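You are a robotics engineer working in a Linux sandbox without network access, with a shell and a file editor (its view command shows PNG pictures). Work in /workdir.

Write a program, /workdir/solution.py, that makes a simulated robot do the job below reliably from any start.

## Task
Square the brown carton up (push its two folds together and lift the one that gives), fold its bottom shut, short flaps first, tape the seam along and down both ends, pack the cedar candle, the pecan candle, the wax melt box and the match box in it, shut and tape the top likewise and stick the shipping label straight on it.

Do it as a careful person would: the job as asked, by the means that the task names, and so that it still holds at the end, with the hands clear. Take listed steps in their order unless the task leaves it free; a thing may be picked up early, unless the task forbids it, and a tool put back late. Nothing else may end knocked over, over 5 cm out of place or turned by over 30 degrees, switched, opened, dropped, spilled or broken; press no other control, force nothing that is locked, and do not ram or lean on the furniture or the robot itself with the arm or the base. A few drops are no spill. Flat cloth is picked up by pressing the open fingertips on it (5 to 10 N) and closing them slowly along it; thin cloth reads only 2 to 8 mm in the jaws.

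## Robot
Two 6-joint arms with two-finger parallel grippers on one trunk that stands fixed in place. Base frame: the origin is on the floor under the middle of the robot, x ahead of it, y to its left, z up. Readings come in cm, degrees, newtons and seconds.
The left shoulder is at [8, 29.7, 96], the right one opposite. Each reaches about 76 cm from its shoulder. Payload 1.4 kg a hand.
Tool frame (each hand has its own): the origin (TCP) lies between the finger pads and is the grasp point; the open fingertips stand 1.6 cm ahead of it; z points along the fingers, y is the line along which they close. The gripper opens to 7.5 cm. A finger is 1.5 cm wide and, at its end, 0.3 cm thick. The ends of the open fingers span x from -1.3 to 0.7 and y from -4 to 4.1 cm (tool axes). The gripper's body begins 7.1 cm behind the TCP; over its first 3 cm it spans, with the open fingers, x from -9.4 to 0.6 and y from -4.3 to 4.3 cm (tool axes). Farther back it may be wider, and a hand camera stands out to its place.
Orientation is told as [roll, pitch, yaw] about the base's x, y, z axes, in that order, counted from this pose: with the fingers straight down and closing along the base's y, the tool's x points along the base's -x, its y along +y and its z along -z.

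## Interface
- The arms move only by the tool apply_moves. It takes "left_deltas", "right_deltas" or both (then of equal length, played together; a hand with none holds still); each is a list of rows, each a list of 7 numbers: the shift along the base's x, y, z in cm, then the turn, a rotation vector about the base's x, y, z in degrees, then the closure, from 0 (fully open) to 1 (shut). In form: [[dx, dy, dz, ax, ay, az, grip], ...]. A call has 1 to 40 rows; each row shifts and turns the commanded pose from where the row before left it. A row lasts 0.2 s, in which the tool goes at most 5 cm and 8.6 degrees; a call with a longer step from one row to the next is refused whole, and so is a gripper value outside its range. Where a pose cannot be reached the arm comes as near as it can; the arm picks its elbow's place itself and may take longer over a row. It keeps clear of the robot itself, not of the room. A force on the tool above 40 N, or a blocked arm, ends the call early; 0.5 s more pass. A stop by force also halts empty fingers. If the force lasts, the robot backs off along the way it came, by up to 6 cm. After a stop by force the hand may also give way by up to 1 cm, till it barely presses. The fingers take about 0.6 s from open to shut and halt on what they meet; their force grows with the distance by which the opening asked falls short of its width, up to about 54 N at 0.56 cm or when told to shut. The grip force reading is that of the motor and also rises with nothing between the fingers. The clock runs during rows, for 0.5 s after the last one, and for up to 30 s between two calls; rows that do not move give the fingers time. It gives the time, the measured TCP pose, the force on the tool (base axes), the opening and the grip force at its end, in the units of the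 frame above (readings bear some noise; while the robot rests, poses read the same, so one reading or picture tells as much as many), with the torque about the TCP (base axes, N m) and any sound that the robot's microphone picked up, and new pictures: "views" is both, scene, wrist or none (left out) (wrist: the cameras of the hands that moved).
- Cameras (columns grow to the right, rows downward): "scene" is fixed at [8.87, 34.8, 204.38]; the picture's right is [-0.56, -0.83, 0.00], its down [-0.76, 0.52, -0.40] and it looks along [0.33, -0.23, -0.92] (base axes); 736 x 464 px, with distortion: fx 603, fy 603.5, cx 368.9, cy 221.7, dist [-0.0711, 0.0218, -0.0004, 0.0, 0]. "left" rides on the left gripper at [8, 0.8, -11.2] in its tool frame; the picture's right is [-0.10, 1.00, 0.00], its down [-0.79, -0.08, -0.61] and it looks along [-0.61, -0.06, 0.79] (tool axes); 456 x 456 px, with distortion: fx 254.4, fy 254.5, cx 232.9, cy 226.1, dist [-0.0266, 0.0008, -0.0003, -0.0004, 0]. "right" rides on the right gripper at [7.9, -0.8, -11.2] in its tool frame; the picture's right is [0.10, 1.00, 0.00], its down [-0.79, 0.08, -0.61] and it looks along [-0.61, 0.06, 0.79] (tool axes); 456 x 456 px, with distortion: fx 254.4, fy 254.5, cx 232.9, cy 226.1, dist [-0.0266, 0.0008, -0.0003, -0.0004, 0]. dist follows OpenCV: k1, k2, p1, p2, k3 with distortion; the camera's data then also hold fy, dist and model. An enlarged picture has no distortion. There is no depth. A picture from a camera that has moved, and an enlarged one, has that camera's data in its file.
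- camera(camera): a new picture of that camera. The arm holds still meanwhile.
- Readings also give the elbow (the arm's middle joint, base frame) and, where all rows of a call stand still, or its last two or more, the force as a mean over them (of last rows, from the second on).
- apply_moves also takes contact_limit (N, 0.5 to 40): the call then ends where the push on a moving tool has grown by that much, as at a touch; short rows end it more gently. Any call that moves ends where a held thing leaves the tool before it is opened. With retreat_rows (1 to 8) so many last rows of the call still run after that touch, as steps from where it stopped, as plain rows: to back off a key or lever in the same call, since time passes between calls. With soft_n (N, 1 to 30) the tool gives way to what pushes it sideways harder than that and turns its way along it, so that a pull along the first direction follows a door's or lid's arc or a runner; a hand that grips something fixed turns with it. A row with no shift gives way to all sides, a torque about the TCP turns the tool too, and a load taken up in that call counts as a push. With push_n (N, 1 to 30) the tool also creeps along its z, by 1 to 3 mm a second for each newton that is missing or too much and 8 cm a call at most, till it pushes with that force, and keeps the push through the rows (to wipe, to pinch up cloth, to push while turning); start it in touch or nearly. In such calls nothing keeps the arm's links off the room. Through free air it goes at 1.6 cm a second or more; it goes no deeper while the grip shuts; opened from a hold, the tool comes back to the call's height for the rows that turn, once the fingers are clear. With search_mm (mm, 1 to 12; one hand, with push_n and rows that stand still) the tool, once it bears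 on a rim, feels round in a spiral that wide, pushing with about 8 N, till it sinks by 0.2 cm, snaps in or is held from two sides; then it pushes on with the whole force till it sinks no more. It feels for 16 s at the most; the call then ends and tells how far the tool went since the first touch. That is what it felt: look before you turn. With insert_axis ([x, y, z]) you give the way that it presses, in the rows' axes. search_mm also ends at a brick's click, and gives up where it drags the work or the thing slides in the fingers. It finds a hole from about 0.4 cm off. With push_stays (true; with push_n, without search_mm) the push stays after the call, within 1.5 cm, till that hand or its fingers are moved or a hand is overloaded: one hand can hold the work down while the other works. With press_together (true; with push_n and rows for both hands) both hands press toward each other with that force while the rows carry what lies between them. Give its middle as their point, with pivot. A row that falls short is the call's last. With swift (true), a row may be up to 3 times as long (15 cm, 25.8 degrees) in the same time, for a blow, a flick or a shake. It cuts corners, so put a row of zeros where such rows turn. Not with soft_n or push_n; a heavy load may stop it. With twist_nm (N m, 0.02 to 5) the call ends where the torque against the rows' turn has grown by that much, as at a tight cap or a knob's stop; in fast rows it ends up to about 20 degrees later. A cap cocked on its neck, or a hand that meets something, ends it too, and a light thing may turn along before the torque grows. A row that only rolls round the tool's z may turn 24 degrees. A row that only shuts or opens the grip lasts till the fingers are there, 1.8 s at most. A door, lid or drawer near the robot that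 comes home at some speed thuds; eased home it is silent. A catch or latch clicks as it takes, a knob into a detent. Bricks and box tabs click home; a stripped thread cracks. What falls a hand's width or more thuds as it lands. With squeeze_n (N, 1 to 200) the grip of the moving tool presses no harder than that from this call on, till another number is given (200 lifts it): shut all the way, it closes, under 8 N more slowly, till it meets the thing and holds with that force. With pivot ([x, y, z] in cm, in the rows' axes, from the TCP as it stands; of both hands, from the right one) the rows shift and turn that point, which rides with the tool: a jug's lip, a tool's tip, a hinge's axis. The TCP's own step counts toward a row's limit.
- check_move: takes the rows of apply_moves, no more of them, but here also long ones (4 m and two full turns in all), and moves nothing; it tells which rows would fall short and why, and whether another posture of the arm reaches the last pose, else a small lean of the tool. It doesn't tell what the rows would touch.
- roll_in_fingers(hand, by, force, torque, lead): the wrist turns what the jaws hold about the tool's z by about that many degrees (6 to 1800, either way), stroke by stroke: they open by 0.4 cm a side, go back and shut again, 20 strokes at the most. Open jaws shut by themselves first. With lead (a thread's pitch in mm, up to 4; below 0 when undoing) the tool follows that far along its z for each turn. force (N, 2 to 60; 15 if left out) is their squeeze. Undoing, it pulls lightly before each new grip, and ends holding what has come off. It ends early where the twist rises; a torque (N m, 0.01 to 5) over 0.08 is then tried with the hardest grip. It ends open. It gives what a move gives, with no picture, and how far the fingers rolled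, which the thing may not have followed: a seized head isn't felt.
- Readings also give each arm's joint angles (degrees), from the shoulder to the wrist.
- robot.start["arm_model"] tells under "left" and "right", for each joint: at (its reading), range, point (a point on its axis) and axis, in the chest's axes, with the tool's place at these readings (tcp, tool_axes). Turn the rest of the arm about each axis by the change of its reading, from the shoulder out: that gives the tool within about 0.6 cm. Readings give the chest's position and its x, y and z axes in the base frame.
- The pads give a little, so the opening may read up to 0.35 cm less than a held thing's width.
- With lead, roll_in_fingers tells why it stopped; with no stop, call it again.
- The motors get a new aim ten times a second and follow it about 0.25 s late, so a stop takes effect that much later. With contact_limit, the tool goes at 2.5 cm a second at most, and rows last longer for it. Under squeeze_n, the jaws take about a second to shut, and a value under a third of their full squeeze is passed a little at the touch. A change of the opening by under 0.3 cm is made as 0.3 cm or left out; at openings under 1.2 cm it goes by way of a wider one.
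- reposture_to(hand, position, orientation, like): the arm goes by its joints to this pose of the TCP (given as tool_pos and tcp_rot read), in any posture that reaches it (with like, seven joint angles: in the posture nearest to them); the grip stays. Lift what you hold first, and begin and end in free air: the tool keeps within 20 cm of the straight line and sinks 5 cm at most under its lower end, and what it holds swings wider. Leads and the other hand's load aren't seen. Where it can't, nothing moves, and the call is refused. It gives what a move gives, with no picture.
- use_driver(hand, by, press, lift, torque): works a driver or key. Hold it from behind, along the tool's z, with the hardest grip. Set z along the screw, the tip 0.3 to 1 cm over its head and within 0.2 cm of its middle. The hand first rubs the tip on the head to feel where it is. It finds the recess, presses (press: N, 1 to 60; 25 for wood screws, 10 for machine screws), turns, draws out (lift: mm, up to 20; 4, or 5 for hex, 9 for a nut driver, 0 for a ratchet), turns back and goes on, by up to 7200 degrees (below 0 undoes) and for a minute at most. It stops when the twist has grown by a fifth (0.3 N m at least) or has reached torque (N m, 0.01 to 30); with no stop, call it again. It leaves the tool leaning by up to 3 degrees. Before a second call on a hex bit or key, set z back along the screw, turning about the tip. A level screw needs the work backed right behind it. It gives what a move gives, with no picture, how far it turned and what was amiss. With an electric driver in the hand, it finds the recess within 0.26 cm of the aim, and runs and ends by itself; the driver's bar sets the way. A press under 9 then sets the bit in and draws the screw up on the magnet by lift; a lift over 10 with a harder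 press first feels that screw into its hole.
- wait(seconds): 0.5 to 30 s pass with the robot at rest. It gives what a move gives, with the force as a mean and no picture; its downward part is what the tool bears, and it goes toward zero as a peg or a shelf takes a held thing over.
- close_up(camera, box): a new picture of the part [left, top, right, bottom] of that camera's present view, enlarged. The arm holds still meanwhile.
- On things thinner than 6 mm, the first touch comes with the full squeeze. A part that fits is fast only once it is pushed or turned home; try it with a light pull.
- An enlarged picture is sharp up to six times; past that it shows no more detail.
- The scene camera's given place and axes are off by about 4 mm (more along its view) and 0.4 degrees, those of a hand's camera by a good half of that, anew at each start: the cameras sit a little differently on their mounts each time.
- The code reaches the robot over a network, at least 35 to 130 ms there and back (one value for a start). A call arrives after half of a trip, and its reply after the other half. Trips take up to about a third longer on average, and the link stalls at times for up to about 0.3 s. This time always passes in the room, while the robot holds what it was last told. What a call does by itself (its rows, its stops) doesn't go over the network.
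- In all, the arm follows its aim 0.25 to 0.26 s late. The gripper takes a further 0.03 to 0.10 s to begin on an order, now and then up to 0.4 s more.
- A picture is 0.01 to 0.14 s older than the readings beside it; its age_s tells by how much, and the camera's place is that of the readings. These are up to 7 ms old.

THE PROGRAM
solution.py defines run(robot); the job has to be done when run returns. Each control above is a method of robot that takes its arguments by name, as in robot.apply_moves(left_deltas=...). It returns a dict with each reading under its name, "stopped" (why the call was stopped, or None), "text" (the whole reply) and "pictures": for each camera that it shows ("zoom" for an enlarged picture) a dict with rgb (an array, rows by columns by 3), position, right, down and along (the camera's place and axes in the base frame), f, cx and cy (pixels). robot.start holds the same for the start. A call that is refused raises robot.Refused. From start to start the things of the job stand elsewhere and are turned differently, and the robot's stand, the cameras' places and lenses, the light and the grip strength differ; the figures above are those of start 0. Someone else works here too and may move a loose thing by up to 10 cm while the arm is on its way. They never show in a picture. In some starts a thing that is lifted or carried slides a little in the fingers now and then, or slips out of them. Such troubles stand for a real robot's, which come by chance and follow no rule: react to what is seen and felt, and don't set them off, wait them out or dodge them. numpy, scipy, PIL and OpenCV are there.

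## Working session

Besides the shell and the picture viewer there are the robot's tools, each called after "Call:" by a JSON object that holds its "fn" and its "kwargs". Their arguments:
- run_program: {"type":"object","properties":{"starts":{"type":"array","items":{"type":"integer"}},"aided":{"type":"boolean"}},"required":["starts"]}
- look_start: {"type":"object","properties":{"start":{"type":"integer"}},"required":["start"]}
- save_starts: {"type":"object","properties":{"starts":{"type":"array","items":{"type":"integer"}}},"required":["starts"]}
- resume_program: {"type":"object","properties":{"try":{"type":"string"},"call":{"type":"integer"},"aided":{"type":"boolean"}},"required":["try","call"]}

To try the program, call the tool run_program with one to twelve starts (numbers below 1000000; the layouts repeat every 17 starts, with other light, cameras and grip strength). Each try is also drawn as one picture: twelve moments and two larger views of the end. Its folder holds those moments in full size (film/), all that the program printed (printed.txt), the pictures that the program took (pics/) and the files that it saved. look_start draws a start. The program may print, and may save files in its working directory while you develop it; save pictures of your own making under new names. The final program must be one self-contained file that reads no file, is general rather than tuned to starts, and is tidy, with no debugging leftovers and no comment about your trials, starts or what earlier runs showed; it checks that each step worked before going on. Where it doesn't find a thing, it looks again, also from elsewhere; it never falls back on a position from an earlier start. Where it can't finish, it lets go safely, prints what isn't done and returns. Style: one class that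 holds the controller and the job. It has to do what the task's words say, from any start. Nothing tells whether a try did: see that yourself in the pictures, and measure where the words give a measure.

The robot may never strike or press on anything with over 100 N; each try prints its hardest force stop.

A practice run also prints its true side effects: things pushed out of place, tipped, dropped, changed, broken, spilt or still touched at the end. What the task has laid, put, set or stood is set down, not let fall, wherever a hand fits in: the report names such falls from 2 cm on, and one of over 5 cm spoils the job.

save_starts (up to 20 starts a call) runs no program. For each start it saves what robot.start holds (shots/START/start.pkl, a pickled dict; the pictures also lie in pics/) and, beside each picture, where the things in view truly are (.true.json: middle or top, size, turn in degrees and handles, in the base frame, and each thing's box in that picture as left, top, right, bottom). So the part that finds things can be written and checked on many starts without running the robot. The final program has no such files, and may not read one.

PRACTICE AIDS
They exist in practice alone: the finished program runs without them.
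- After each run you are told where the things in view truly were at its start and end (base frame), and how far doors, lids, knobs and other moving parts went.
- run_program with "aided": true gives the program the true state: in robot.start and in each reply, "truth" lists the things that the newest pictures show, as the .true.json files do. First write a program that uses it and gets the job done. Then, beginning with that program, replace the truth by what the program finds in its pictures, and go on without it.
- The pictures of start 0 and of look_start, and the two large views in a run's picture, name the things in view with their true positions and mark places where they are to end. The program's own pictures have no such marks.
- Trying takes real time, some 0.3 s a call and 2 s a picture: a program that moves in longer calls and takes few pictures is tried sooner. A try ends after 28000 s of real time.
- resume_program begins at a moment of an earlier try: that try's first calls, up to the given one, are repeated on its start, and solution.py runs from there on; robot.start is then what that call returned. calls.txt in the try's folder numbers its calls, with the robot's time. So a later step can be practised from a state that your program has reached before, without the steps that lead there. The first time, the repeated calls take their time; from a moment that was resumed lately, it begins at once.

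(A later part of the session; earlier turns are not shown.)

```bash
cd /workdir; ls; ls src dev bak; wc -l src/*.py; diff -r bak/src_085 src | head -150
```

```text
bak
dev
pics
runs
shots
solution.py
src
start0
bak:
src_080
src_083
src_084
src_085

dev:
FL.pkl
T0.pkl
T1.pkl
T10.pkl
T11.pkl
T12.pkl
T13.pkl
T14.pkl
T15.pkl
T16.pkl
T2.pkl
T3.pkl
T4.pkl
T5.pkl
T6.pkl
T7.pkl
T8.pkl
T9.pkl
W.pkl
au.py
b.sh
board.png
cal.py
cal2.py
cal3.py
cal4.py
cal5.py
cal6.py
cl.py
core.py
cr.py
cuts.py
cuts2.py
d.sh
dall.sh
dev_old.py
dry.py
dsum.sh
e1.py
e10.py
e11.py
e12.py
e13.py
e14.py
e15.py
e16.py
e17.py
e18.py
e19.py
e2.py
e20.py
e21.py
e22.py
e23.py
e24.py
e3.py
e4.py
e5.py
e6.py
e7.py
e8.py
e9.py
e_flip.py
e_open.py
ed.py
f1.py
f10.py
f2.py
f3.py
f4.py
f5.py
f6.py
f7.py
f8.py
f9.py
fik.py
flip.py
flips.py
full.py
g.py
g1.py
g2.py
g3.py
g4.py
g5.py
g6.py
gun.png
h1.py
l1.py
l2.py
l3.py
l4.py
labels.pkl
lh.py
lib.py
m0.png
m12.png
m6.png
mkset.py
mkset2.py
mont.py
near.py
o.png
o1.png
o2.py
o3.py
op.py
p3_pin.bak
part.py
pk.py
pk2.py
pk3.py
pk4.py
pk5.py
replay.py
rl.py
s2.py
s3.py
s4.py
s5.py
set.pkl
set080.pkl
shear.py
show.py
sk.py
srch.py
strips.py
strips2.py
strips3.py
t.py
tf.py
tools.py
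tr.py
v1.py
v2.py
w1.py

src:
dev.py
p0_geom.py
p0_vis.py
p1_ctl.py
p2_see.py
p3_open.py
p4_turn.py
p5_fold.py
p6_gun.py
p7_pack.py
p8_job.py
   161 src/dev.py
   531 src/p0_geom.py
   366 src/p0_vis.py
   243 src/p1_ctl.py
   283 src/p2_see.py
   226 src/p3_open.py
   169 src/p4_turn.py
    92 src/p5_fold.py
   236 src/p6_gun.py
   202 src/p7_pack.py
   155 src/p8_job.py
  2664 total
diff -r bak/src_085/p0_geom.py src/p0_geom.py
63c63
< UP_THE_WALL = [(-15, -6, 0, 0, 0), (-13.5, -6, 3, 0, 0), (-12.05, -6, 6, 0, 0), (-12.05, -6, 6, 6, 0),
---
> UP_THE_WALL = [(-15, -4.8, 0, 0, 0), (-13.5, -4.8, 3, 0, 0), (-12.05, -4.8, 6, 0, 0), (-12.05, -4.8, 6, 6, 0),
diff -r bak/src_085/p3_open.py src/p3_open.py
44c44,47
<             return min(found.values())[0], along, {hand: stance for hand, (_, stance) in found.items()}
---
>             return min(min(found.values())[0], clear), along, {hand: stance for hand, (_, stance) in found.items()}
> 
>         pushed = lying(flat @ pose(-2 * ENTRY_GAP * Y), FLAT)
>         clear = box_gap(np.insert(plate_points(carton_plates(pushed, angle=FLAT)), 3, 0, axis=1), self.world['feeder'])
109a113,115
>         if (slack := self.span() - LENGTH - WIDTH * cos(self.angle)) > .4:
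>             self.move('right', loaded('right', shifted(self.aim['right'], min(slack, 2) * across), 3 * across), step=.4, hold=2)
>             flat = shifted(flat, min(slack, 2) * across)
diff -r bak/src_085/p4_turn.py src/p4_turn.py
151,152c151,152
<     def stand_carton(self, goal, slack=2.5):
<         """Brings the carton to this pose: a quarter turn at a time, and by sliding it. More exactly after a setback."""
---
>     def stand_carton(self, goal, slack):
>         """Brings the carton to within the slack of this pose: a quarter turn at a time, and by sliding it."""
159c159
<             elif askew or apart(K, goal) > (1.2 if self.setbacks and not moves and slack <= 2.5 else slack):
---
>             elif askew or apart(K, goal) > max(slack, min(1 + moves, 3)):
diff -r bak/src_085/p6_gun.py src/p6_gun.py
101c101
<         guns = [gun_on(seam, *point[:3]) @ WORK_GRIP for point in (ONTO_THE_TOP if astride else UP_THE_WALL) + DOWN_THE_WALL]
---
>         guns = [gun_on(seam, *point[:3]) @ self.grip for point in (ONTO_THE_TOP if astride else UP_THE_WALL) + DOWN_THE_WALL]
106c106
<         if room.max() < 0:
---
>         if room.max() < -.5:
183c183,184
<         self.move('left', self.roller_pose(seam, *touch), self.roller_pose(seam, *way[0]), step=.5, hold=3)
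---
>         led = shifted(seam, np.clip(near[1] - self.roller_at(seam)[2], -1.5, 1.5) * Z)
>         self.move('left', *(self.roller_pose(led, *point) for point in (near, touch, way[0])), step=.5, hold=3)
221c222
<                 self.stand_carton(self.work_place(end))
---
>                 self.stand_carton(self.work_place(end), 1 if self.setbacks or self.taping_room(self.carton, end) < -.7 else 2.5)
diff -r bak/src_085/p8_job.py src/p8_job.py
43,44c43,46
<         self.log_('held', [], fits[0] if fits else [])
<         if not fits:
---
>         face = np.concatenate(np.linspace(*np.split(shape(np.zeros(4)), 2), 12)[1:-1])
>         white = seen_at(picture, colour_masks(picture, 'white')[0].astype(np.uint8), face).mean()
>         self.log_('held', 100 * white, fits[0] if fits else [])
>         if not fits and white < .3:
47c49
<         return label_grip(*self.label_hold, fits[0])
---
>         return label_grip(*self.label_hold, *fits[:1])
```

```bash
cd /workdir; cat src/p7_pack.py
```

```text
    # ---- packing

    def packing_place(self):
        """Where the open carton stands so that the left hand reaches all the berths in it."""
        near = self.work_place(1)

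        def room(K):
            poses = [[K @ fingers_inside(name, np.sign(BERTHS[name][0]) * FARTHEST_OUT, y, 1)] for name in ITEMS for y in (-3.5, .8)]
            reach = self.rooms('left', poses, 6, ('table', 'carton', 'item'))[0].min()
            pinch = [self.rooms(hand, [[self.pinch_pose(hand, K, pose(2 * Z), 32, swing, 3)] for swing in (-20, 0, 20, 40)], 0,
                                ('table', 'carton'), give=5)[0].max() for hand in SIDE]
            return (min(2, self.carton_room(K), reach, *pinch) - .03 * np.linalg.norm(K[:2, 3] - near[:2, 3])
                    - .005 * heading(K[:, 0]))
        return self.best([standing(pose((x, y, 0), rot(Z, yaw)), self.folds) for x in range(35, 48, 2)
                          for y in range(-6, 10, 3) for yaw in (40, 50, 60, 70)], room, 'pack the carton')

    def grip_style(self, name, M, tilts):
        """The most room that the hand has to take the thing at M with one of these tilts, and the style that gives it."""
        styles = np.array(list(itertools.product(range(0, 360, 10 if 'candle' in name else 180), tilts, range(-16, 17, 4))))
        paths = [[backed(at, 8), backed(at, 3), at, shifted(at, 6 * Z)] for style in styles for at in [M @ item_grip(name, *style)]]
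        room = lambda *skip: self.rooms('left', paths, ITEMS[name][2][1] + 1.8, ('table', 'tray', *skip))[0]
        score = (np.minimum(room('item').clip(max=1.5), room('item ' + name) + 1.2) - np.abs(styles) @ (0, .01, .03)
                 - .02 * np.abs(styles[:, 2] - lean_inside(name, BERTHS[name][1])))
        return score.max(), styles[score.argmax()]

    def find_item(self, name):
        """Looks for the thing in the carton, where the hand lost it, where it stood, and round the tray."""
        if 'item ' + name not in self.world and self.search_carton(name):
            return
        last = self.items[name][:3, 3].copy()
        places = [place for place in (self.lost_at, last, last - 9 * X, last + 9 * Y, last - 9 * Y) if place is not None]
        self.seek('left', lambda picture: self.see_items(picture, [name], 60), places, name)

    def grasp(self, name, at, style):
        """Shuts the fingers on the thing. False if it is not between them."""
        self.reach('left', at)
        self.move('left', gap=0, hold=6, squeeze_n=SQUEEZE)
        self.note_('grip ' + name[:3], style, hs=['left'], p=at[:3, 3], half=9)
        if not self.holds('left', ITEMS[name][2][1]):
            return False
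        self.held, self.grip = name, item_grip(name, 0, *style[1:]) @ pose(apply(inverse(at), self.measured('left')[:3, 3]) * (1, 0, 1))
        self.load['left'] = moved_balls(inverse(self.grip), item_balls(name))
        del self.world['item ' + name]
        return True

    def take_item(self, name, tilts):
        """Takes the thing and lifts it. False if it is not in the hand."""
        before = self.items[name]
        _, style = self.grip_style(name, before, tilts)
        self.travel('left', backed(before @ item_grip(name, *style), 9), gap=ITEMS[name][2][1] + 1.9)
        if not self.see_items(self.picture('left'), [name]):
            self.find_item(name)
            if steps_between(before, self.items[name], 2, 15) == 1:
                self.travel('left', backed(self.items[name] @ item_grip(name, *style), 9))
        if steps_between(before, self.items[name], 2, 15) > 1:
            return False
        at = self.items[name] @ item_grip(name, *style)
        self.move('left', backed(at, 3), step=1.5)
        if not self.grasp(name, at, style):
            self.move('left', backed(at, 9), gap=7.5, step=1)
            return False
        self.move('left', shifted(at, 7 * Z), step=1.2)
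        self.irep(name, self.grip)
        return True

    def holds(self, hand, width):
        return -.7 < self.gap(hand) - width < .9

    def set_down(self, name, at):
        """Lowers the held thing from just above this pose of the hand till it stands, and opens the fingers a little."""
        self.reach('left', shifted(at, .6 * Z), .7)
        self.move('left', shifted(self.aim['left'], -(1.1 + max(self.lag('left')[2], 0)) * Z), step=.5)
        self.let_go()
        self.move('left', gap=max(self.gap('left'), ITEMS[name][2][1]) + .9, hold=3)

    def put_on_tray(self, name, M):
        self.travel('left', shifted(M @ self.grip, 5 * Z))
        self.set_down(name, M @ self.grip)
        self.move('left', backed(M @ self.grip, 7), step=1)
        self.place_item(name, M)

    def restage(self, name):
        """Sets the thing down nearer by, turned so that it can be taken with the grip that its berth needs."""
        if not self.take_item(name, range(-40, 41, 10)):
            return
        middle, grip = self.world['tray'][0], self.grip

        def room(M):
            setting = self.rooms('left', [[M @ grip, shifted(M @ grip, 6 * Z)]], 7, ('table', 'tray'))[0][0]
            return min(setting, self.grip_style(name, M, [tilt_inside(abs(BERTHS[name][0]))])[0]) if setting > -2 else setting
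        M = self.best([pose((*apply(middle, (x, y, 0))[:2], self.items[name][2, 3]), rot(Z, yaw)) for x in (-4, 0, 4)
                       for y in (-3.5, 0, 3.5) for yaw in range(0, 360, 30)], room, f'turn the {name}')
        self.put_on_tray(name, M)

    def clearest(self, M, gap, play):
        """The pose near M in which the left hand is clearest of the carton and the goods. Play: shifts and turns allowed."""
        K = self.carton
        boxes = [box for part, box in carton_plates(K, self.folds).items() if not part.endswith('-1')]
        boxes += [(K @ at, ITEMS[name][2] / 2) for name, at in self.packed.items() if play[0]]
        steps = self.random.uniform(-1, 1, (600, 4)) * self.random.random((600, 1)) ** .5 * play
        poses = np.array([nudge(np.r_[K[:3, :2] @ step[:2], K[:3, :2] @ step[2:]], apply(M, FINGERTIP)) @ M for step in steps])
        q, margin = self.joints('left', poses)
        balls = self.balls('left', q, gap)
        room = np.array([margin / 3, *(box_gap(balls, box) for box in boxes)])
        k = np.argmin(np.exp(-2 * room.clip(-5)).sum(0) + steps ** 2 @ (.01, .01, .0005, .0005))
        self.tight_(room[:, k].min(), steps[k])
        return poses[k]

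    def way_in(self, at, gap):
        """Poses that lead down to this one in the carton."""
        way = [at]
        for rise in (.8, *[2.4] * 8):
            way.append(self.clearest(shifted(way[-1], rise * Z), gap, (1.6, 1.6, 8, 6)))
        return way[:0:-1]

    def enter(self, inside, gap, opening=None):
        """Takes the hand down to just above this pose in the carton's frame. Gives that pose in the base frame."""
        for _ in self.till_still():
            self.travel('left', self.way_in(self.carton @ inside, gap)[0], gap=opening)
        way = self.way_in(self.carton @ inside, gap)
        for part in (way[:2], way[2:5], way[5:7], way[7:]):
            self.move('left', *(shifted(M, self.lag('left').clip(-.8, .8) * (1, 1, 0)) for M in part), step=1)
        return self.carton @ inside

    def leave(self, at, name):
        """Takes the hand up out of the carton, and sees where the thing lies in it."""
        self.move('left', *self.way_in(at, self.gap('left'))[::-1], step=1.2)
        self.carton_moved()
        if not self.see_packed(name) and not self.search_carton(name):
            self.packed.pop(name, None)

    def see_packed(self, wanted):
        """Notes where the left hand's camera shows the goods in the carton. False if it does not show the wanted one."""
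        picture, seen = self.picture('left'), []
        for name in {*self.packed, wanted}:
            M, score = top_of(picture, name, self.carton @ pose(FLOOR * Z), (LENGTH / 2 + .5, WIDTH / 2 + .5))
            if score > (.35 if name == wanted else .5):
                self.packed[name] = shifted(M, FLOOR * Z)
                seen.append(name)
        self.inside(seen)
        return wanted in seen

    def search_carton(self, name):
        """Looks into the open carton from both of its ends. True if the thing is seen in it."""
        for turn, x, y in ('wax melt box', 3, 0), ('wax melt box', 0, -3), ('match box', -1, 0), ('match box', 2, -3):
            M = self.carton @ pose(y * Y) @ fingers_inside(turn, x, -2, 21)
            if self.room('left', [M], 0) > 0:
                self.travel('left', M, gap=0)
                if self.see_packed(name):
                    return True
        return False

    def put_in(self, name):
        """Lowers the thing that the hand holds onto the carton's floor, and takes the hand out again."""
        _, width, height = ITEMS[name][2]
        self.travel('left', self.way_in(self.carton @ berth(name, self.grip), width)[0])
        slid, score = top_of(self.picture('left'), name, self.measured('left') @ inverse(self.grip) @ pose(-height / 2 * Z), (7, 6))
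        self.log_('slid', slid, score * 10)
        if score > .4 and (np.abs(slid[:2, 3]) < (2, .8)).all():
            self.grip = shifted(self.grip, -slid[0, 3] * X)
        at = self.enter(berth(name, self.grip), width)
        self.irep(name, self.grip)
        self.set_down(name, at)
        self.irep(name, self.grip)
        self.packed[name] = pose((*BERTHS[name][:2], FLOOR + height / 2))
        self.leave(at, name)

    def shove(self, name):
        """Pushes the thing along the carton's floor toward a long wall, with the back of one finger."""
        (x, side, far), way = pushed_side(name, self.packed[name]), np.sign(BERTHS[name][2])
        first, last = side - 1.35 * way - .35, side + (far - .2) * way - .2
        end = np.clip(last, -1.8, 0)
        spread, height = 2 * abs(last - end), max(1, ITEMS[name][2][2] - 1.8)
        finger = lambda y, gap: self.clearest(self.carton @ fingers_inside(name, x, y, height), gap, (0, 0, 10, 12))
        self.reach('left', self.enter(inverse(self.carton) @ finger(first, 0), 0, opening=0))
        self.irep(name, np.eye(4))
        self.reach('left', finger(end, spread), .5)
        self.move('left', gap=spread, hold=3)
        self.irep(name, np.eye(4))
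        back = finger(end - .5 * way, spread)
        self.move('left', back, gap=0, hold=4)
        self.leave(back, name)

    def pack(self, name):
        """Stands the carton with its open top up, sets the thing into it, and makes room for the next."""
        self.packing = self.packing_place() if self.packing is None else self.packing
        self.stand_carton(self.packing, 5 if self.packed else 2.5)
        self.park('right', self.carton[:3, 3])
        tilts = [tilt_inside(abs(BERTHS[name][0]))]
        for _ in range(6):
            if name in self.packed:
                if not BERTHS[name][2] or pushed_side(name, self.packed[name])[2] < .8 + .5 * self.setbacks:
                    return
                self.shove(name)
            elif 'item ' + name not in self.world:
                self.find_item(name)
            elif self.grip_style(name, self.items[name], tilts)[0] < -.5:
                self.restage(name)
            elif self.take_item(name, tilts):
                self.put_in(name)
        raise RuntimeError(f'the {name} does not go into the carton')
```

```bash
cd /workdir; ls runs | tail -15; cat src/dev.py; cat dev/full.py dev/b.sh dev/lib.py dev/dall.sh
```

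```text
084_start133
084_start135
084_start140
085_start144
085_start145
085_start146
085_start147
085_start148
085_start149
085_start150
085_start151
085_start152
085_start154
085_start155
085_start157

# ================= development only =================
import pickle,time
np.set_printoptions(precision=2, suppress=True, linewidth=200)
KPTS={'brown carton':('centre',(0,-7.42,0)),'brown carton back wall':('centre',(0,7.42,0)),'brown carton left wall':('centre',(10.68,0,0)),'brown carton right wall':('centre',(-10.68,0,0))}
for _e,_s in (('top',1),('bottom',-1)):
    for _n,_p in (('front',(0,-7.42,5.1)),('back',(0,7.42,5.1)),('left',(10.68,0,4.7)),('right',(-10.68,0,4.7))): KPTS[f'brown carton {_n} {_e} flap']=('pivot',(_p[0],_p[1],_s*_p[2]))
OFF={0:(0,0),1:(-10,-5),2:(5,-5),3:(5,5),4:(0,5),5:(5,-5),6:(-5,0),7:(-5,0),8:(-10,-5),9:(-10,0),10:(0,-5),11:(-5,-5),12:(-5,5),13:(-5,5),14:(-10,-5),15:(0,-5),16:(0,10)}
def rpy(r,p,y): return Rotation.from_euler('xyz',[r,p,y],degrees=True).as_matrix()@DOWN
def fm(v,n=1): return '['+' '.join(f'{round(float(x),n)+0.:.{n}f}' if n else str(int(round(x))) for x in np.ravel(v))+']'
def blank(p): return {**p,'rgb':np.zeros_like(p['rgb'])}
class Dev(Packer):
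    pics=False; verbose=True
    def __init__(s,robot):
        s.T={}; s.now={}; s.n=0; s.dry=type(robot).__name__=='Dry'; s.log=[]; s.marks={}; s.robot=robot
        if 'STATE' in globals():
            import base64,zlib; s.__dict__.update(pickle.loads(zlib.decompress(base64.b85decode(STATE))))
        else: s.note(robot.start); super().__init__(robot)
        if s.dry: robot.ctl=s
        s.__dict__.setdefault('upto',0); s.__dict__.setdefault('card',CARD_TINT); s.setbacks=0; s.__dict__.setdefault('label_hold',None); s.__dict__.setdefault('unsure',set()); s.brief=[]; s.t0=time.time(); s.stop=99; s.troubles=0
    def skip_(s,k): return k<s.upto or k>=s.stop
    def done_(s,k):
        s.upto=k+1; s.mark(f's{k+1}'); s.brief.append(f"s{k+1}={s.n}/{s.reply['t']:.0f}")
        if k==1 and s.T and not s.dry: s.report_survey()
        s.dump()
    def trouble_(s,e):
        import traceback; s.troubles+=1; s.brief.append(f'[#{s.n} {type(e).__name__[:3]} {e}]')
        print(); print(''.join(traceback.format_tb(e.__traceback__)[-5:]) if type(e) is not RuntimeError else '>'.join(f.name for f in traceback.extract_tb(e.__traceback__)))
        s.mark(f'e{s.troubles}')
        if s.troubles>=s.patience: raise KeyboardInterrupt
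    patience=4
    def dump(s):
        if not s.dry: pickle.dump(s.log,open('replies.pkl','wb')); pickle.dump(s.marks,open('marks.pkl','wb'))
    def mark(s,name):
        st={k:v for k,v in s.__dict__.items() if k not in('robot','log','marks','dry','overviews','pics','verbose','patience','note_')}
        st['reply']={k:v for k,v in s.reply.items() if k not in('pictures','text')}
        st['scene']=blank(s.scene); st['lenses']={h:blank(p) for h,p in s.lenses.items()}
        s.marks[name]=pickle.dumps(st); print(f'\n@{name}={s.n} t{s.reply["t"]:.0f}',end=' ')
    def note(s,r):
        if r.get('truth'): s.now={t['name']:t for t in r['truth']}; s.T.update(s.now)
    def call(s,name,**a):
        try: r=super().call(name,**a)
        except s.robot.Refused as e: print('REFUSED',name,e); s.n+=1; raise
        s.n+=1; s.note(r); s.log.append({'n':s.n,'call':name,**{k:v for k,v in r.items() if k not in('pictures','text')}})
        short=[(k[:5],r[k]) for k in r if 'out of reach' in k]
        if r.get('stopped') or short: print(f'  #{s.n} STOP',(r.get('stopped') or '')[8:85],short or '')
        for k in r:
            if k=='heard' or 'leant' in k: print(f'  #{s.n} NOTE',k,str(r[k])[:60]); s.brief+=[f"#{s.n}:{k[:16] if k!='heard' else str(r[k])[:12]}"]*(not any(w in str(r[k]) for w in('rip','snap')))
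        if r.get('stopped') or short: s.brief.append(f"#{s.n}:"+str(r.get('stopped') or short[0][1]).split(': ')[1][4:34])
        return r
    def placed(s,camera,picture):
        p=super().placed(camera,picture)
        if s.log and not s.dry and picture['rgb'].any() and picture is not s.scene and picture['rgb'] is not s.lenses.get(camera,s.scene)['rgb']:
            s.log[-1]['pic']={**p,'rgb':cv2.imencode('.jpg',p['rgb'],[1,96,cv2.IMWRITE_JPEG_SAMPLING_FACTOR,cv2.IMWRITE_JPEG_SAMPLING_FACTOR_444])[1]}
            s.log[-1]['st']=dict(cam=camera,K=s.carton,folds=dict(s.folds),angle=s.angle,M={h:s.measured(h) for h in SIDE},grip=getattr(s,'grip',None))
        return p
    def ang(s,n): return s.now.get('brown carton '+n,{}).get('now')
    def lw(s): return s.ang('left wall') or s.ang('right wall') or (180-s.ang('back wall') if s.ang('back wall') else 90)
    def K(s):
        th=s.lw(); a=[];b=[]
        for t in s.now.values():
            if t['name'] in KPTS: k,p=KPTS[t['name']]; a.append((p[0]-p[1]*cos(th),p[1]*sin(th),p[2])); b.append(t[k])
        a=np.array(a,float);b=np.array(b,float)
        if len(a)<3 or np.linalg.svd(a-a.mean(0))[1][1]<3: return None
        R=Rotation.align_vectors(b-b.mean(0),a-a.mean(0))[0].as_matrix()
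        return pose(b.mean(0)-R@a.mean(0),R)
    def state(s):
        o=sorted(''.join(w[0] for w in n.split()[2:4])+f"{t['now']:.0f}" for n,t in s.now.items() if 'flap' in n and abs(t['now'])>2.5)
        K=s.K()
        if K is not None: o.append(f"w{s.lw():.0f} K{fm(K[:3,3])} x{heading(K[:3,0]):.0f}"+(f" tilt{fm(K[2,:3],2)}" if np.abs(K[2,:3]).max()<.9995 else ''))
        return ' '.join(o)
    def seen_(s,q,n):
        K=s.K(); e=''
        if K is not None: e=f'err{fm(s.carton[:3,3]-K[:3,3])}{wrap(heading(s.carton[:,0])-heading(K[:,0])):.0f},{s.angle-s.lw():.0f}'
        if s.verbose: print(f'#{s.n} saw q{q:.2f}/{n}',' '.join(f'{w[0]}{"tb"[e_<0]}{a:.0f}' for (w,e_),a in s.folds.items() if 3<a and a not in(90,92)),e,'|',s.changed())
    def say(s,tag,hs=tuple(SIDE),extra=''):
        o=f'#{s.n} {tag}'
        for h in hs: o+=f" |{h[0]} {fm(s.tip(h))} F{fm(s.force(h),0)}"+(f' g{s.gap(h):.1f}' if s.gap(h)>.05 else '')
        print(o,extra)
    def snap(s,tag,p=None,half=20,hs=tuple(SIDE)):
        p=s.carton[:3,3] if p is None else p
        pic=s.picture('scene',box_corners(pose(p),vec(half,half,half/2))*1.); s.say(tag,hs,s.changed()); return pic
    def note_(s,tag,*extra,hs=tuple(SIDE),p=None,half=15):
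        if s.pics and not s.dry: s.snap(f'{tag}'+''.join(' '+fm(e) for e in extra),p,half,hs)
    def log_(s,what,o,room):
        o=np.array(o,float)
        if s.verbose: print(f'<{what}:',(fm(o[:3,3])+f'{heading(o[:,0]):.0f}') if o.shape==(4,4) else fm(o,0),fm(room)[1:-1]+'>',end=' ')
    tight=[]
    def tight_(s,r,st): s.tight=s.tight[-40:]+[(r,st)]
    def changed(s):
        now=s.state(); was=getattr(s,'was',''); s.was=now
        import re; sp=lambda t: re.findall(r'[^ \[]+(?:\[[^\]]*\])?',t)
        return ' '.join(w for w in sp(now) if w not in sp(was))
    def tapes(s): return ' '.join(str({k:v for k,v in t.items() if k not in('box',)}) for n,t in s.now.items() if 'tape' in n and 'gun' not in n)
    def rep(s,tag,S):
        if s.dry or not s.pics: return
        s.picture('scene',box_corners(pose(S[:3,3]),vec(20,20,8))); L=inverse(S)@s.measured('left')@inverse(s.grip)
        K=s.K(); o=''
        if K is not None:
            e=np.sign(K[2,2]); d=s.shift if hasattr(s,'shift') else vec(.6,.55,0)
            H=gun_true(s,shifted(s.measured('left')@inverse(s.grip),-d)); T=inverse(seam_frame(K,e))@H
            o=f"true{fm(apply(T,ROLLER))} l{np.degrees(np.arctan2(T[0,0],-T[2,0])):.0f} s{np.degrees(np.arcsin(T[2,2])):.0f} y{np.degrees(np.arcsin(T[0,2])):.0f}"
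        print(f'#{s.n}',tag,fm(apply(L,ROLLER)),o,'F',fm(S[:3,:3].T@s.force('left'),0),s.changed())
    def irep(s,name,grip,M=None):
        if s.dry or not s.pics: return
        s.picture('left'); t=s.now.get(name); me=s.measured('left')@inverse(grip)
        print(f'#{s.n}',name[:3],'at',fm(apply(inverse(s.carton),me[:3,3])),'err',t and fm(me[:3,3]-t['centre']),t and t.get('tilt'),'lag',fm(s.lag('left')),'F',fm(s.force('left'),0),f"g{s.gap('left')}",s.changed())
    def inside(s,seen=()):
        K=s.K(); tr=lambda n: f"={fm(apply(inverse(K),s.now[n]['centre']))}t{s.now[n].get('tilt',0):.0f}" if K is not None and n in s.now else ''
        print(f'#{s.n}',*[f"{n[:3]}{'?'*(n not in seen)}{fm(M[:2,3])}{heading(M[:,0]):.0f}"+tr(n) for n,M in s.packed.items()])
    def gunH(s):
        g=s.T['red tape gun']; R=rot(Z,g['yaw']); return pose(vec(*g['centre'])+R@vec(-2.4,-1.7,0),R)
    def report_survey(s):
        T=s.T; o=[f"edge {s.edge} board {fm(s.world['board'][0][:2,3]-(9.2,0))} {s.world['board'][1][1]:.0f} bench {fm(s.bench[:2],0)}"]
        if 'red tape gun' in T: H=s.gunH(); o.append(f"gun{fm(s.gun[:2,3]-H[:2,3])}{heading(s.gun[:,0])-heading(H[:,0]):.0f}")
        for n,M in [*s.items.items(),('shipping label',s.label)]:
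            if n in T: o.append(n[:3]+fm(M[:2,3]-T[n]['centre'][:2])+('' if 'candle' in n else f"{wrap(heading(M[:,0])-T[n]['yaw'],90):.0f}"))
        print(*o,'cloth' in s.world and fm(s.world['cloth'][0][:2,3]-s.world['cloth'][1][:2],0))
def gun_true(c,H0):
    g=c.now.get('red tape gun')
    if c.dry or not g: return H0
    def H(p): return pose(H0[:3,3]+p[:3],Rotation.from_rotvec(p[3:],degrees=True).as_matrix()@H0[:3,:3])
    def res(p):
        M=H(p)
        return np.r_[(apply(M,(2.4,1.7,0))-g['centre'])/.04,(apply(M,(-6.95,0,0))-g['handles'][0])/.04,wrap(heading(M[:,0])-g['yaw'])*np.hypot(*M[:2,0])/.3,(np.degrees(np.arccos(M[2,2]))-g['tilt'])/.3,p[3:]/15]
    return H(least_squares(res,np.zeros(6)).x)
def run(robot):
    import contextlib
    c=(DryDev if type(robot).__name__=='Dry' else Dev)(robot)
    try:
        with (contextlib.redirect_stdout(open('log.txt','w',buffering=1)) if globals().get('QUIET') and not c.dry else contextlib.nullcontext()): experiment(c)
    except KeyboardInterrupt: pass
    finally:
        c.dump(); print(*c.brief,f'real {time.time()-c.t0:.0f}')
class DryDev(Dev):
    def look_at_carton(s,*a,**k): return .8
    def see_items(s,p,names=tuple(ITEMS),r=0): return list(names)
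    def get_bearings(s): pass
    def see_label_held(s): return label_grip(*s.label_hold)
    def see_gun(s,p): return True
    def see_packed(s,n):
        s.packed[n]=pose((BERTHS[n][0],BERTHS[n][1]+BERTHS[n][2]*s.__dict__.setdefault('sh',[]).count(n),FLOOR+ITEMS[n][2][2]/2)); s.sh.append(n); return True
    def see_grip(s): pass
    def tape_lies(s,*a): super().tape_lies(*a); return True
    def gripped(s,*a): return True
    def holds(s,*a): return True
    def crease(s,f): super().crease(f); s.place_carton(s.carton,{f:92})
    def bend_over(s,f): super().bend_over(f); s.place_carton(shifted(turned(s.carton,s.carton[:3,3],Z,6),(1.6,-4.5,0)),angle=90)
    def see_label(s,p): return True
    def see_lying(s): pass
    def survey(s):
        i=s.robot.layout; ox,oy=OFF[i]; T=pickle.load(open(f'/workdir/dev/T{i}.pkl','rb')); s.T.update(T)
        s.world['table']=(pose((80+ox,0,56)),vec(50,120,20)); s.edge=30+ox
        s.world['board']=(pose((64.5+ox+9.2,7+oy,89.1),rot(Y,35)),vec(.3,22,16))
        l=T['shipping label']; s.label=pose(l['centre'],rot(Z,l['yaw']+90)); s.world['feeder'], s.world['feeder label'] = (s.label @ pose((2.55, 0, -3.8)), vec(5.75, 5.8, 3.7)), (s.label, LABEL_HALF)
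        for n in ITEMS: s.items[n]=pose(T[n]['centre'],rot(Z,T[n]['yaw'])); s.world['item '+n]=(s.items[n],ITEMS[n][2]/2)
        s.world['tray']=(pose((*np.mean([M[:2,3] for M in s.items.values()],0),76.6),s.items['wax melt box'][:3,:3]),vec(9.5,8.5,.6))
        s.world['cloth']=(pose((45+ox,72+oy,79.5)),vec(9,13,3.5))
        s.place_gun(s.gunH() if 'red tape gun' in T else pose((46+ox,48.5+oy,78.9),rot(Z,-3)))
        s.place_carton(lying(pickle.load(open('/workdir/dev/FL.pkl','rb'))[i],FLAT)); s.bench=vec(s.edge+17.3,s.carton[1,3],TABLE)
        for h in SIDE: s.park(h)
QUIET=True
def experiment(c):
    c.do_job()
#!/bin/bash
# b.sh experiment.py [RUN:mark]
cd /workdir; cat src/p[0-8]*.py src/dev.py "$1" > solution.py
if [ -n "$2" ]; then python3 - "$2" >> solution.py <<'PY'
import sys,glob,pickle,zlib,base64
r,m=sys.argv[1].split(':'); d=sorted(glob.glob('/workdir/runs/*'))[-1] if r=='L' else sorted(glob.glob(f'/workdir/runs/{r.replace(".","_start")}*'))[0]
b=pickle.load(open(d+'/marks.pkl','rb'))[m]; print('STATE=',base64.b85encode(zlib.compress(b)))
print('resume',d.split('/')[-1],pickle.loads(b)['n'],file=sys.stderr)
PY
fi
python3 -c "import ast;ast.parse(open('solution.py').read())"
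import os,sys,json,glob,pickle
from PIL import Image
for f in sorted(glob.glob('/workdir/src/p[0-8]*.py')): pass
exec(''.join(open(f).read() for f in sorted(glob.glob('/workdir/src/p[0-8]*.py')))+open('/workdir/src/dev.py').read())
def rundir(run): return sorted(glob.glob('/workdir/runs/*'))[-1] if run=='L' else (run if '/' in run else sorted(glob.glob(f'/workdir/runs/{run.replace(".","_start")}*'))[0])
def load(run,name):
    d=rundir(run); f=sorted(glob.glob(f'{d}/pics/{name}*.png'))[0][:-4]
    p=json.load(open(f+'.json')); p={k:(np.array(v) if isinstance(v,list) else v) for k,v in p.items()}
    p['rgb']=np.array(Image.open(f+'.png').convert('RGB')); return p
def ortho(pic,x0,x1,y0,y1,z,k=40,grid=1,M=np.eye(4)):
    xs=x1-(np.arange(int((x1-x0)*k))+.5)/k; ys=y1-(np.arange(int((y1-y0)*k))+.5)/k
    P=apply(M,np.stack(np.broadcast_arrays(xs[:,None],ys[None,:],z),-1))
    uv=project(pic,P).astype(np.float32)
    im=cv2.remap(pic['rgb'],uv[...,0],uv[...,1],cv2.INTER_CUBIC)
    if grid:
        for x in range(int(np.ceil(x0)),int(x1)+1):
            if x%grid: continue
            cv2.putText(im,str(x),(0,int((x1-x)*k)+4),0,.35,(255,255,0))
            for y in range(int(np.ceil(y0)),int(y1)+1):
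                if y%grid==0: cv2.circle(im,(int((y1-y)*k),int((x1-x)*k)),1,(0,255,255),-1)
        for y in range(int(np.ceil(y0)),int(y1)+1):
            if y%grid==0: cv2.putText(im,str(y),(int((y1-y)*k)-7,10),0,.35,(255,255,0))
    return im
def save(*ims,out='/workdir/dev/o.png',cols=None,s=1):
    if s!=1: ims=[cv2.resize(i,None,fx=s,fy=s,interpolation=cv2.INTER_AREA if s<1 else cv2.INTER_CUBIC) for i in ims]
    cols=cols or len(ims); h=max(i.shape[0] for i in ims); w=max(i.shape[1] for i in ims)
    W=np.zeros((h*((len(ims)+cols-1)//cols),w*cols,3),np.uint8)
    for j,i in enumerate(ims):
        if i.ndim==2: i=np.dstack([i]*3)
        W[(j//cols)*h:(j//cols)*h+i.shape[0],(j%cols)*w:(j%cols)*w+i.shape[1]]=i
    Image.fromarray(W).save(out)
def truth_of(i):
    Tt={}
    for c in ['scene','left','right']:
        for t in json.load(open(f'/workdir/shots/{i}/pics/000_{c}.true.json'))['things']: Tt[t['name']]=t
    return Tt
OFF={0:(0,0),1:(-10,-5),2:(5,-5),3:(5,5),4:(0,5),5:(5,-5),6:(-5,0),7:(-5,0),8:(-10,-5),9:(-10,0),10:(0,-5),11:(-5,-5),12:(-5,5),13:(-5,5),14:(-10,-5),15:(0,-5),16:(0,10)}
def overlay(pic,boxes,im=None,col=None,sp=.4):
    im=pic['rgb'].copy() if im is None else im
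    n,l,nr,o=visible_edges({"balls":np.zeros((0,4)),**pic},boxes,sp)
    for p,oo in zip(project(pic,on_boxes(boxes,n,l)),o): cv2.circle(im,(int(p[0]*16),int(p[1]*16)),10,col or ((0,255,0) if oo else (0,200,255)),-1,cv2.LINE_AA,4)
    return im
def shot(i,cam='scene'):
    st=pickle.load(open(f'/workdir/shots/{i}/start.pkl','rb')); p=st['pictures'][cam]
    return {k:np.array(v) if isinstance(v,list) else v for k,v in p.items()},st
def logged(run):
    out={}
    for r in pickle.load(open(rundir(run)+'/replies.pkl','rb')):
        if 'pic' in r: r['pic']['rgb']=cv2.imdecode(r['pic']['rgb'],1)
        out[r['n']]=r
    return out
def show(run,ns,h=400,cols=3):
    L=logged(run); al=[n for n in L if 'pic' in L[n]]; ims=[]
    for n in ns:
        n=al[n] if n<0 else min(al,key=lambda a:abs(a-n)); i=L[n]['pic']['rgb']; i=cv2.resize(i,(int(i.shape[1]*h/i.shape[0]),h),interpolation=cv2.INTER_AREA)
        cv2.putText(i,str(n),(2,14),0,.5,(255,255,0)); ims.append(i)
    save(*ims,cols=min(cols,len(ims)))
def ctl(run,mark):
    class Dry: pass
    c=Dev.__new__(Dev); c.__dict__.update(pickle.loads(pickle.load(open(rundir(run)+'/marks.pkl','rb'))[mark])); c.dry=True; return c
def trueK(r):
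    c=Dev.__new__(Dev); c.now={t['name']:t for t in r['truth']}; return c.K(),c.lw()
def dryctl(i):
    import io,contextlib
    g=dict(globals()); g['ns']={}; src=open('/workdir/dev/dry.py').read(); exec(src[src.index('class Dry'):src.index('if __name__')],g)
    d=g['Dry'](i); c=DryDev(d); c.verbose=False
    with contextlib.redirect_stdout(io.StringIO()): c.survey()
    return c
#!/bin/bash
cp /workdir/solution.py /tmp/full.py
export OMP_NUM_THREADS=1 OPENBLAS_NUM_THREADS=1 SOL=/tmp/full.py
echo ${@:-$(seq 0 16)} | tr ' ' '\n' | xargs -P2 -I{} sh -c 'python3 /workdir/dev/dry.py {} -v > /tmp/d{}.txt 2>&1'
```

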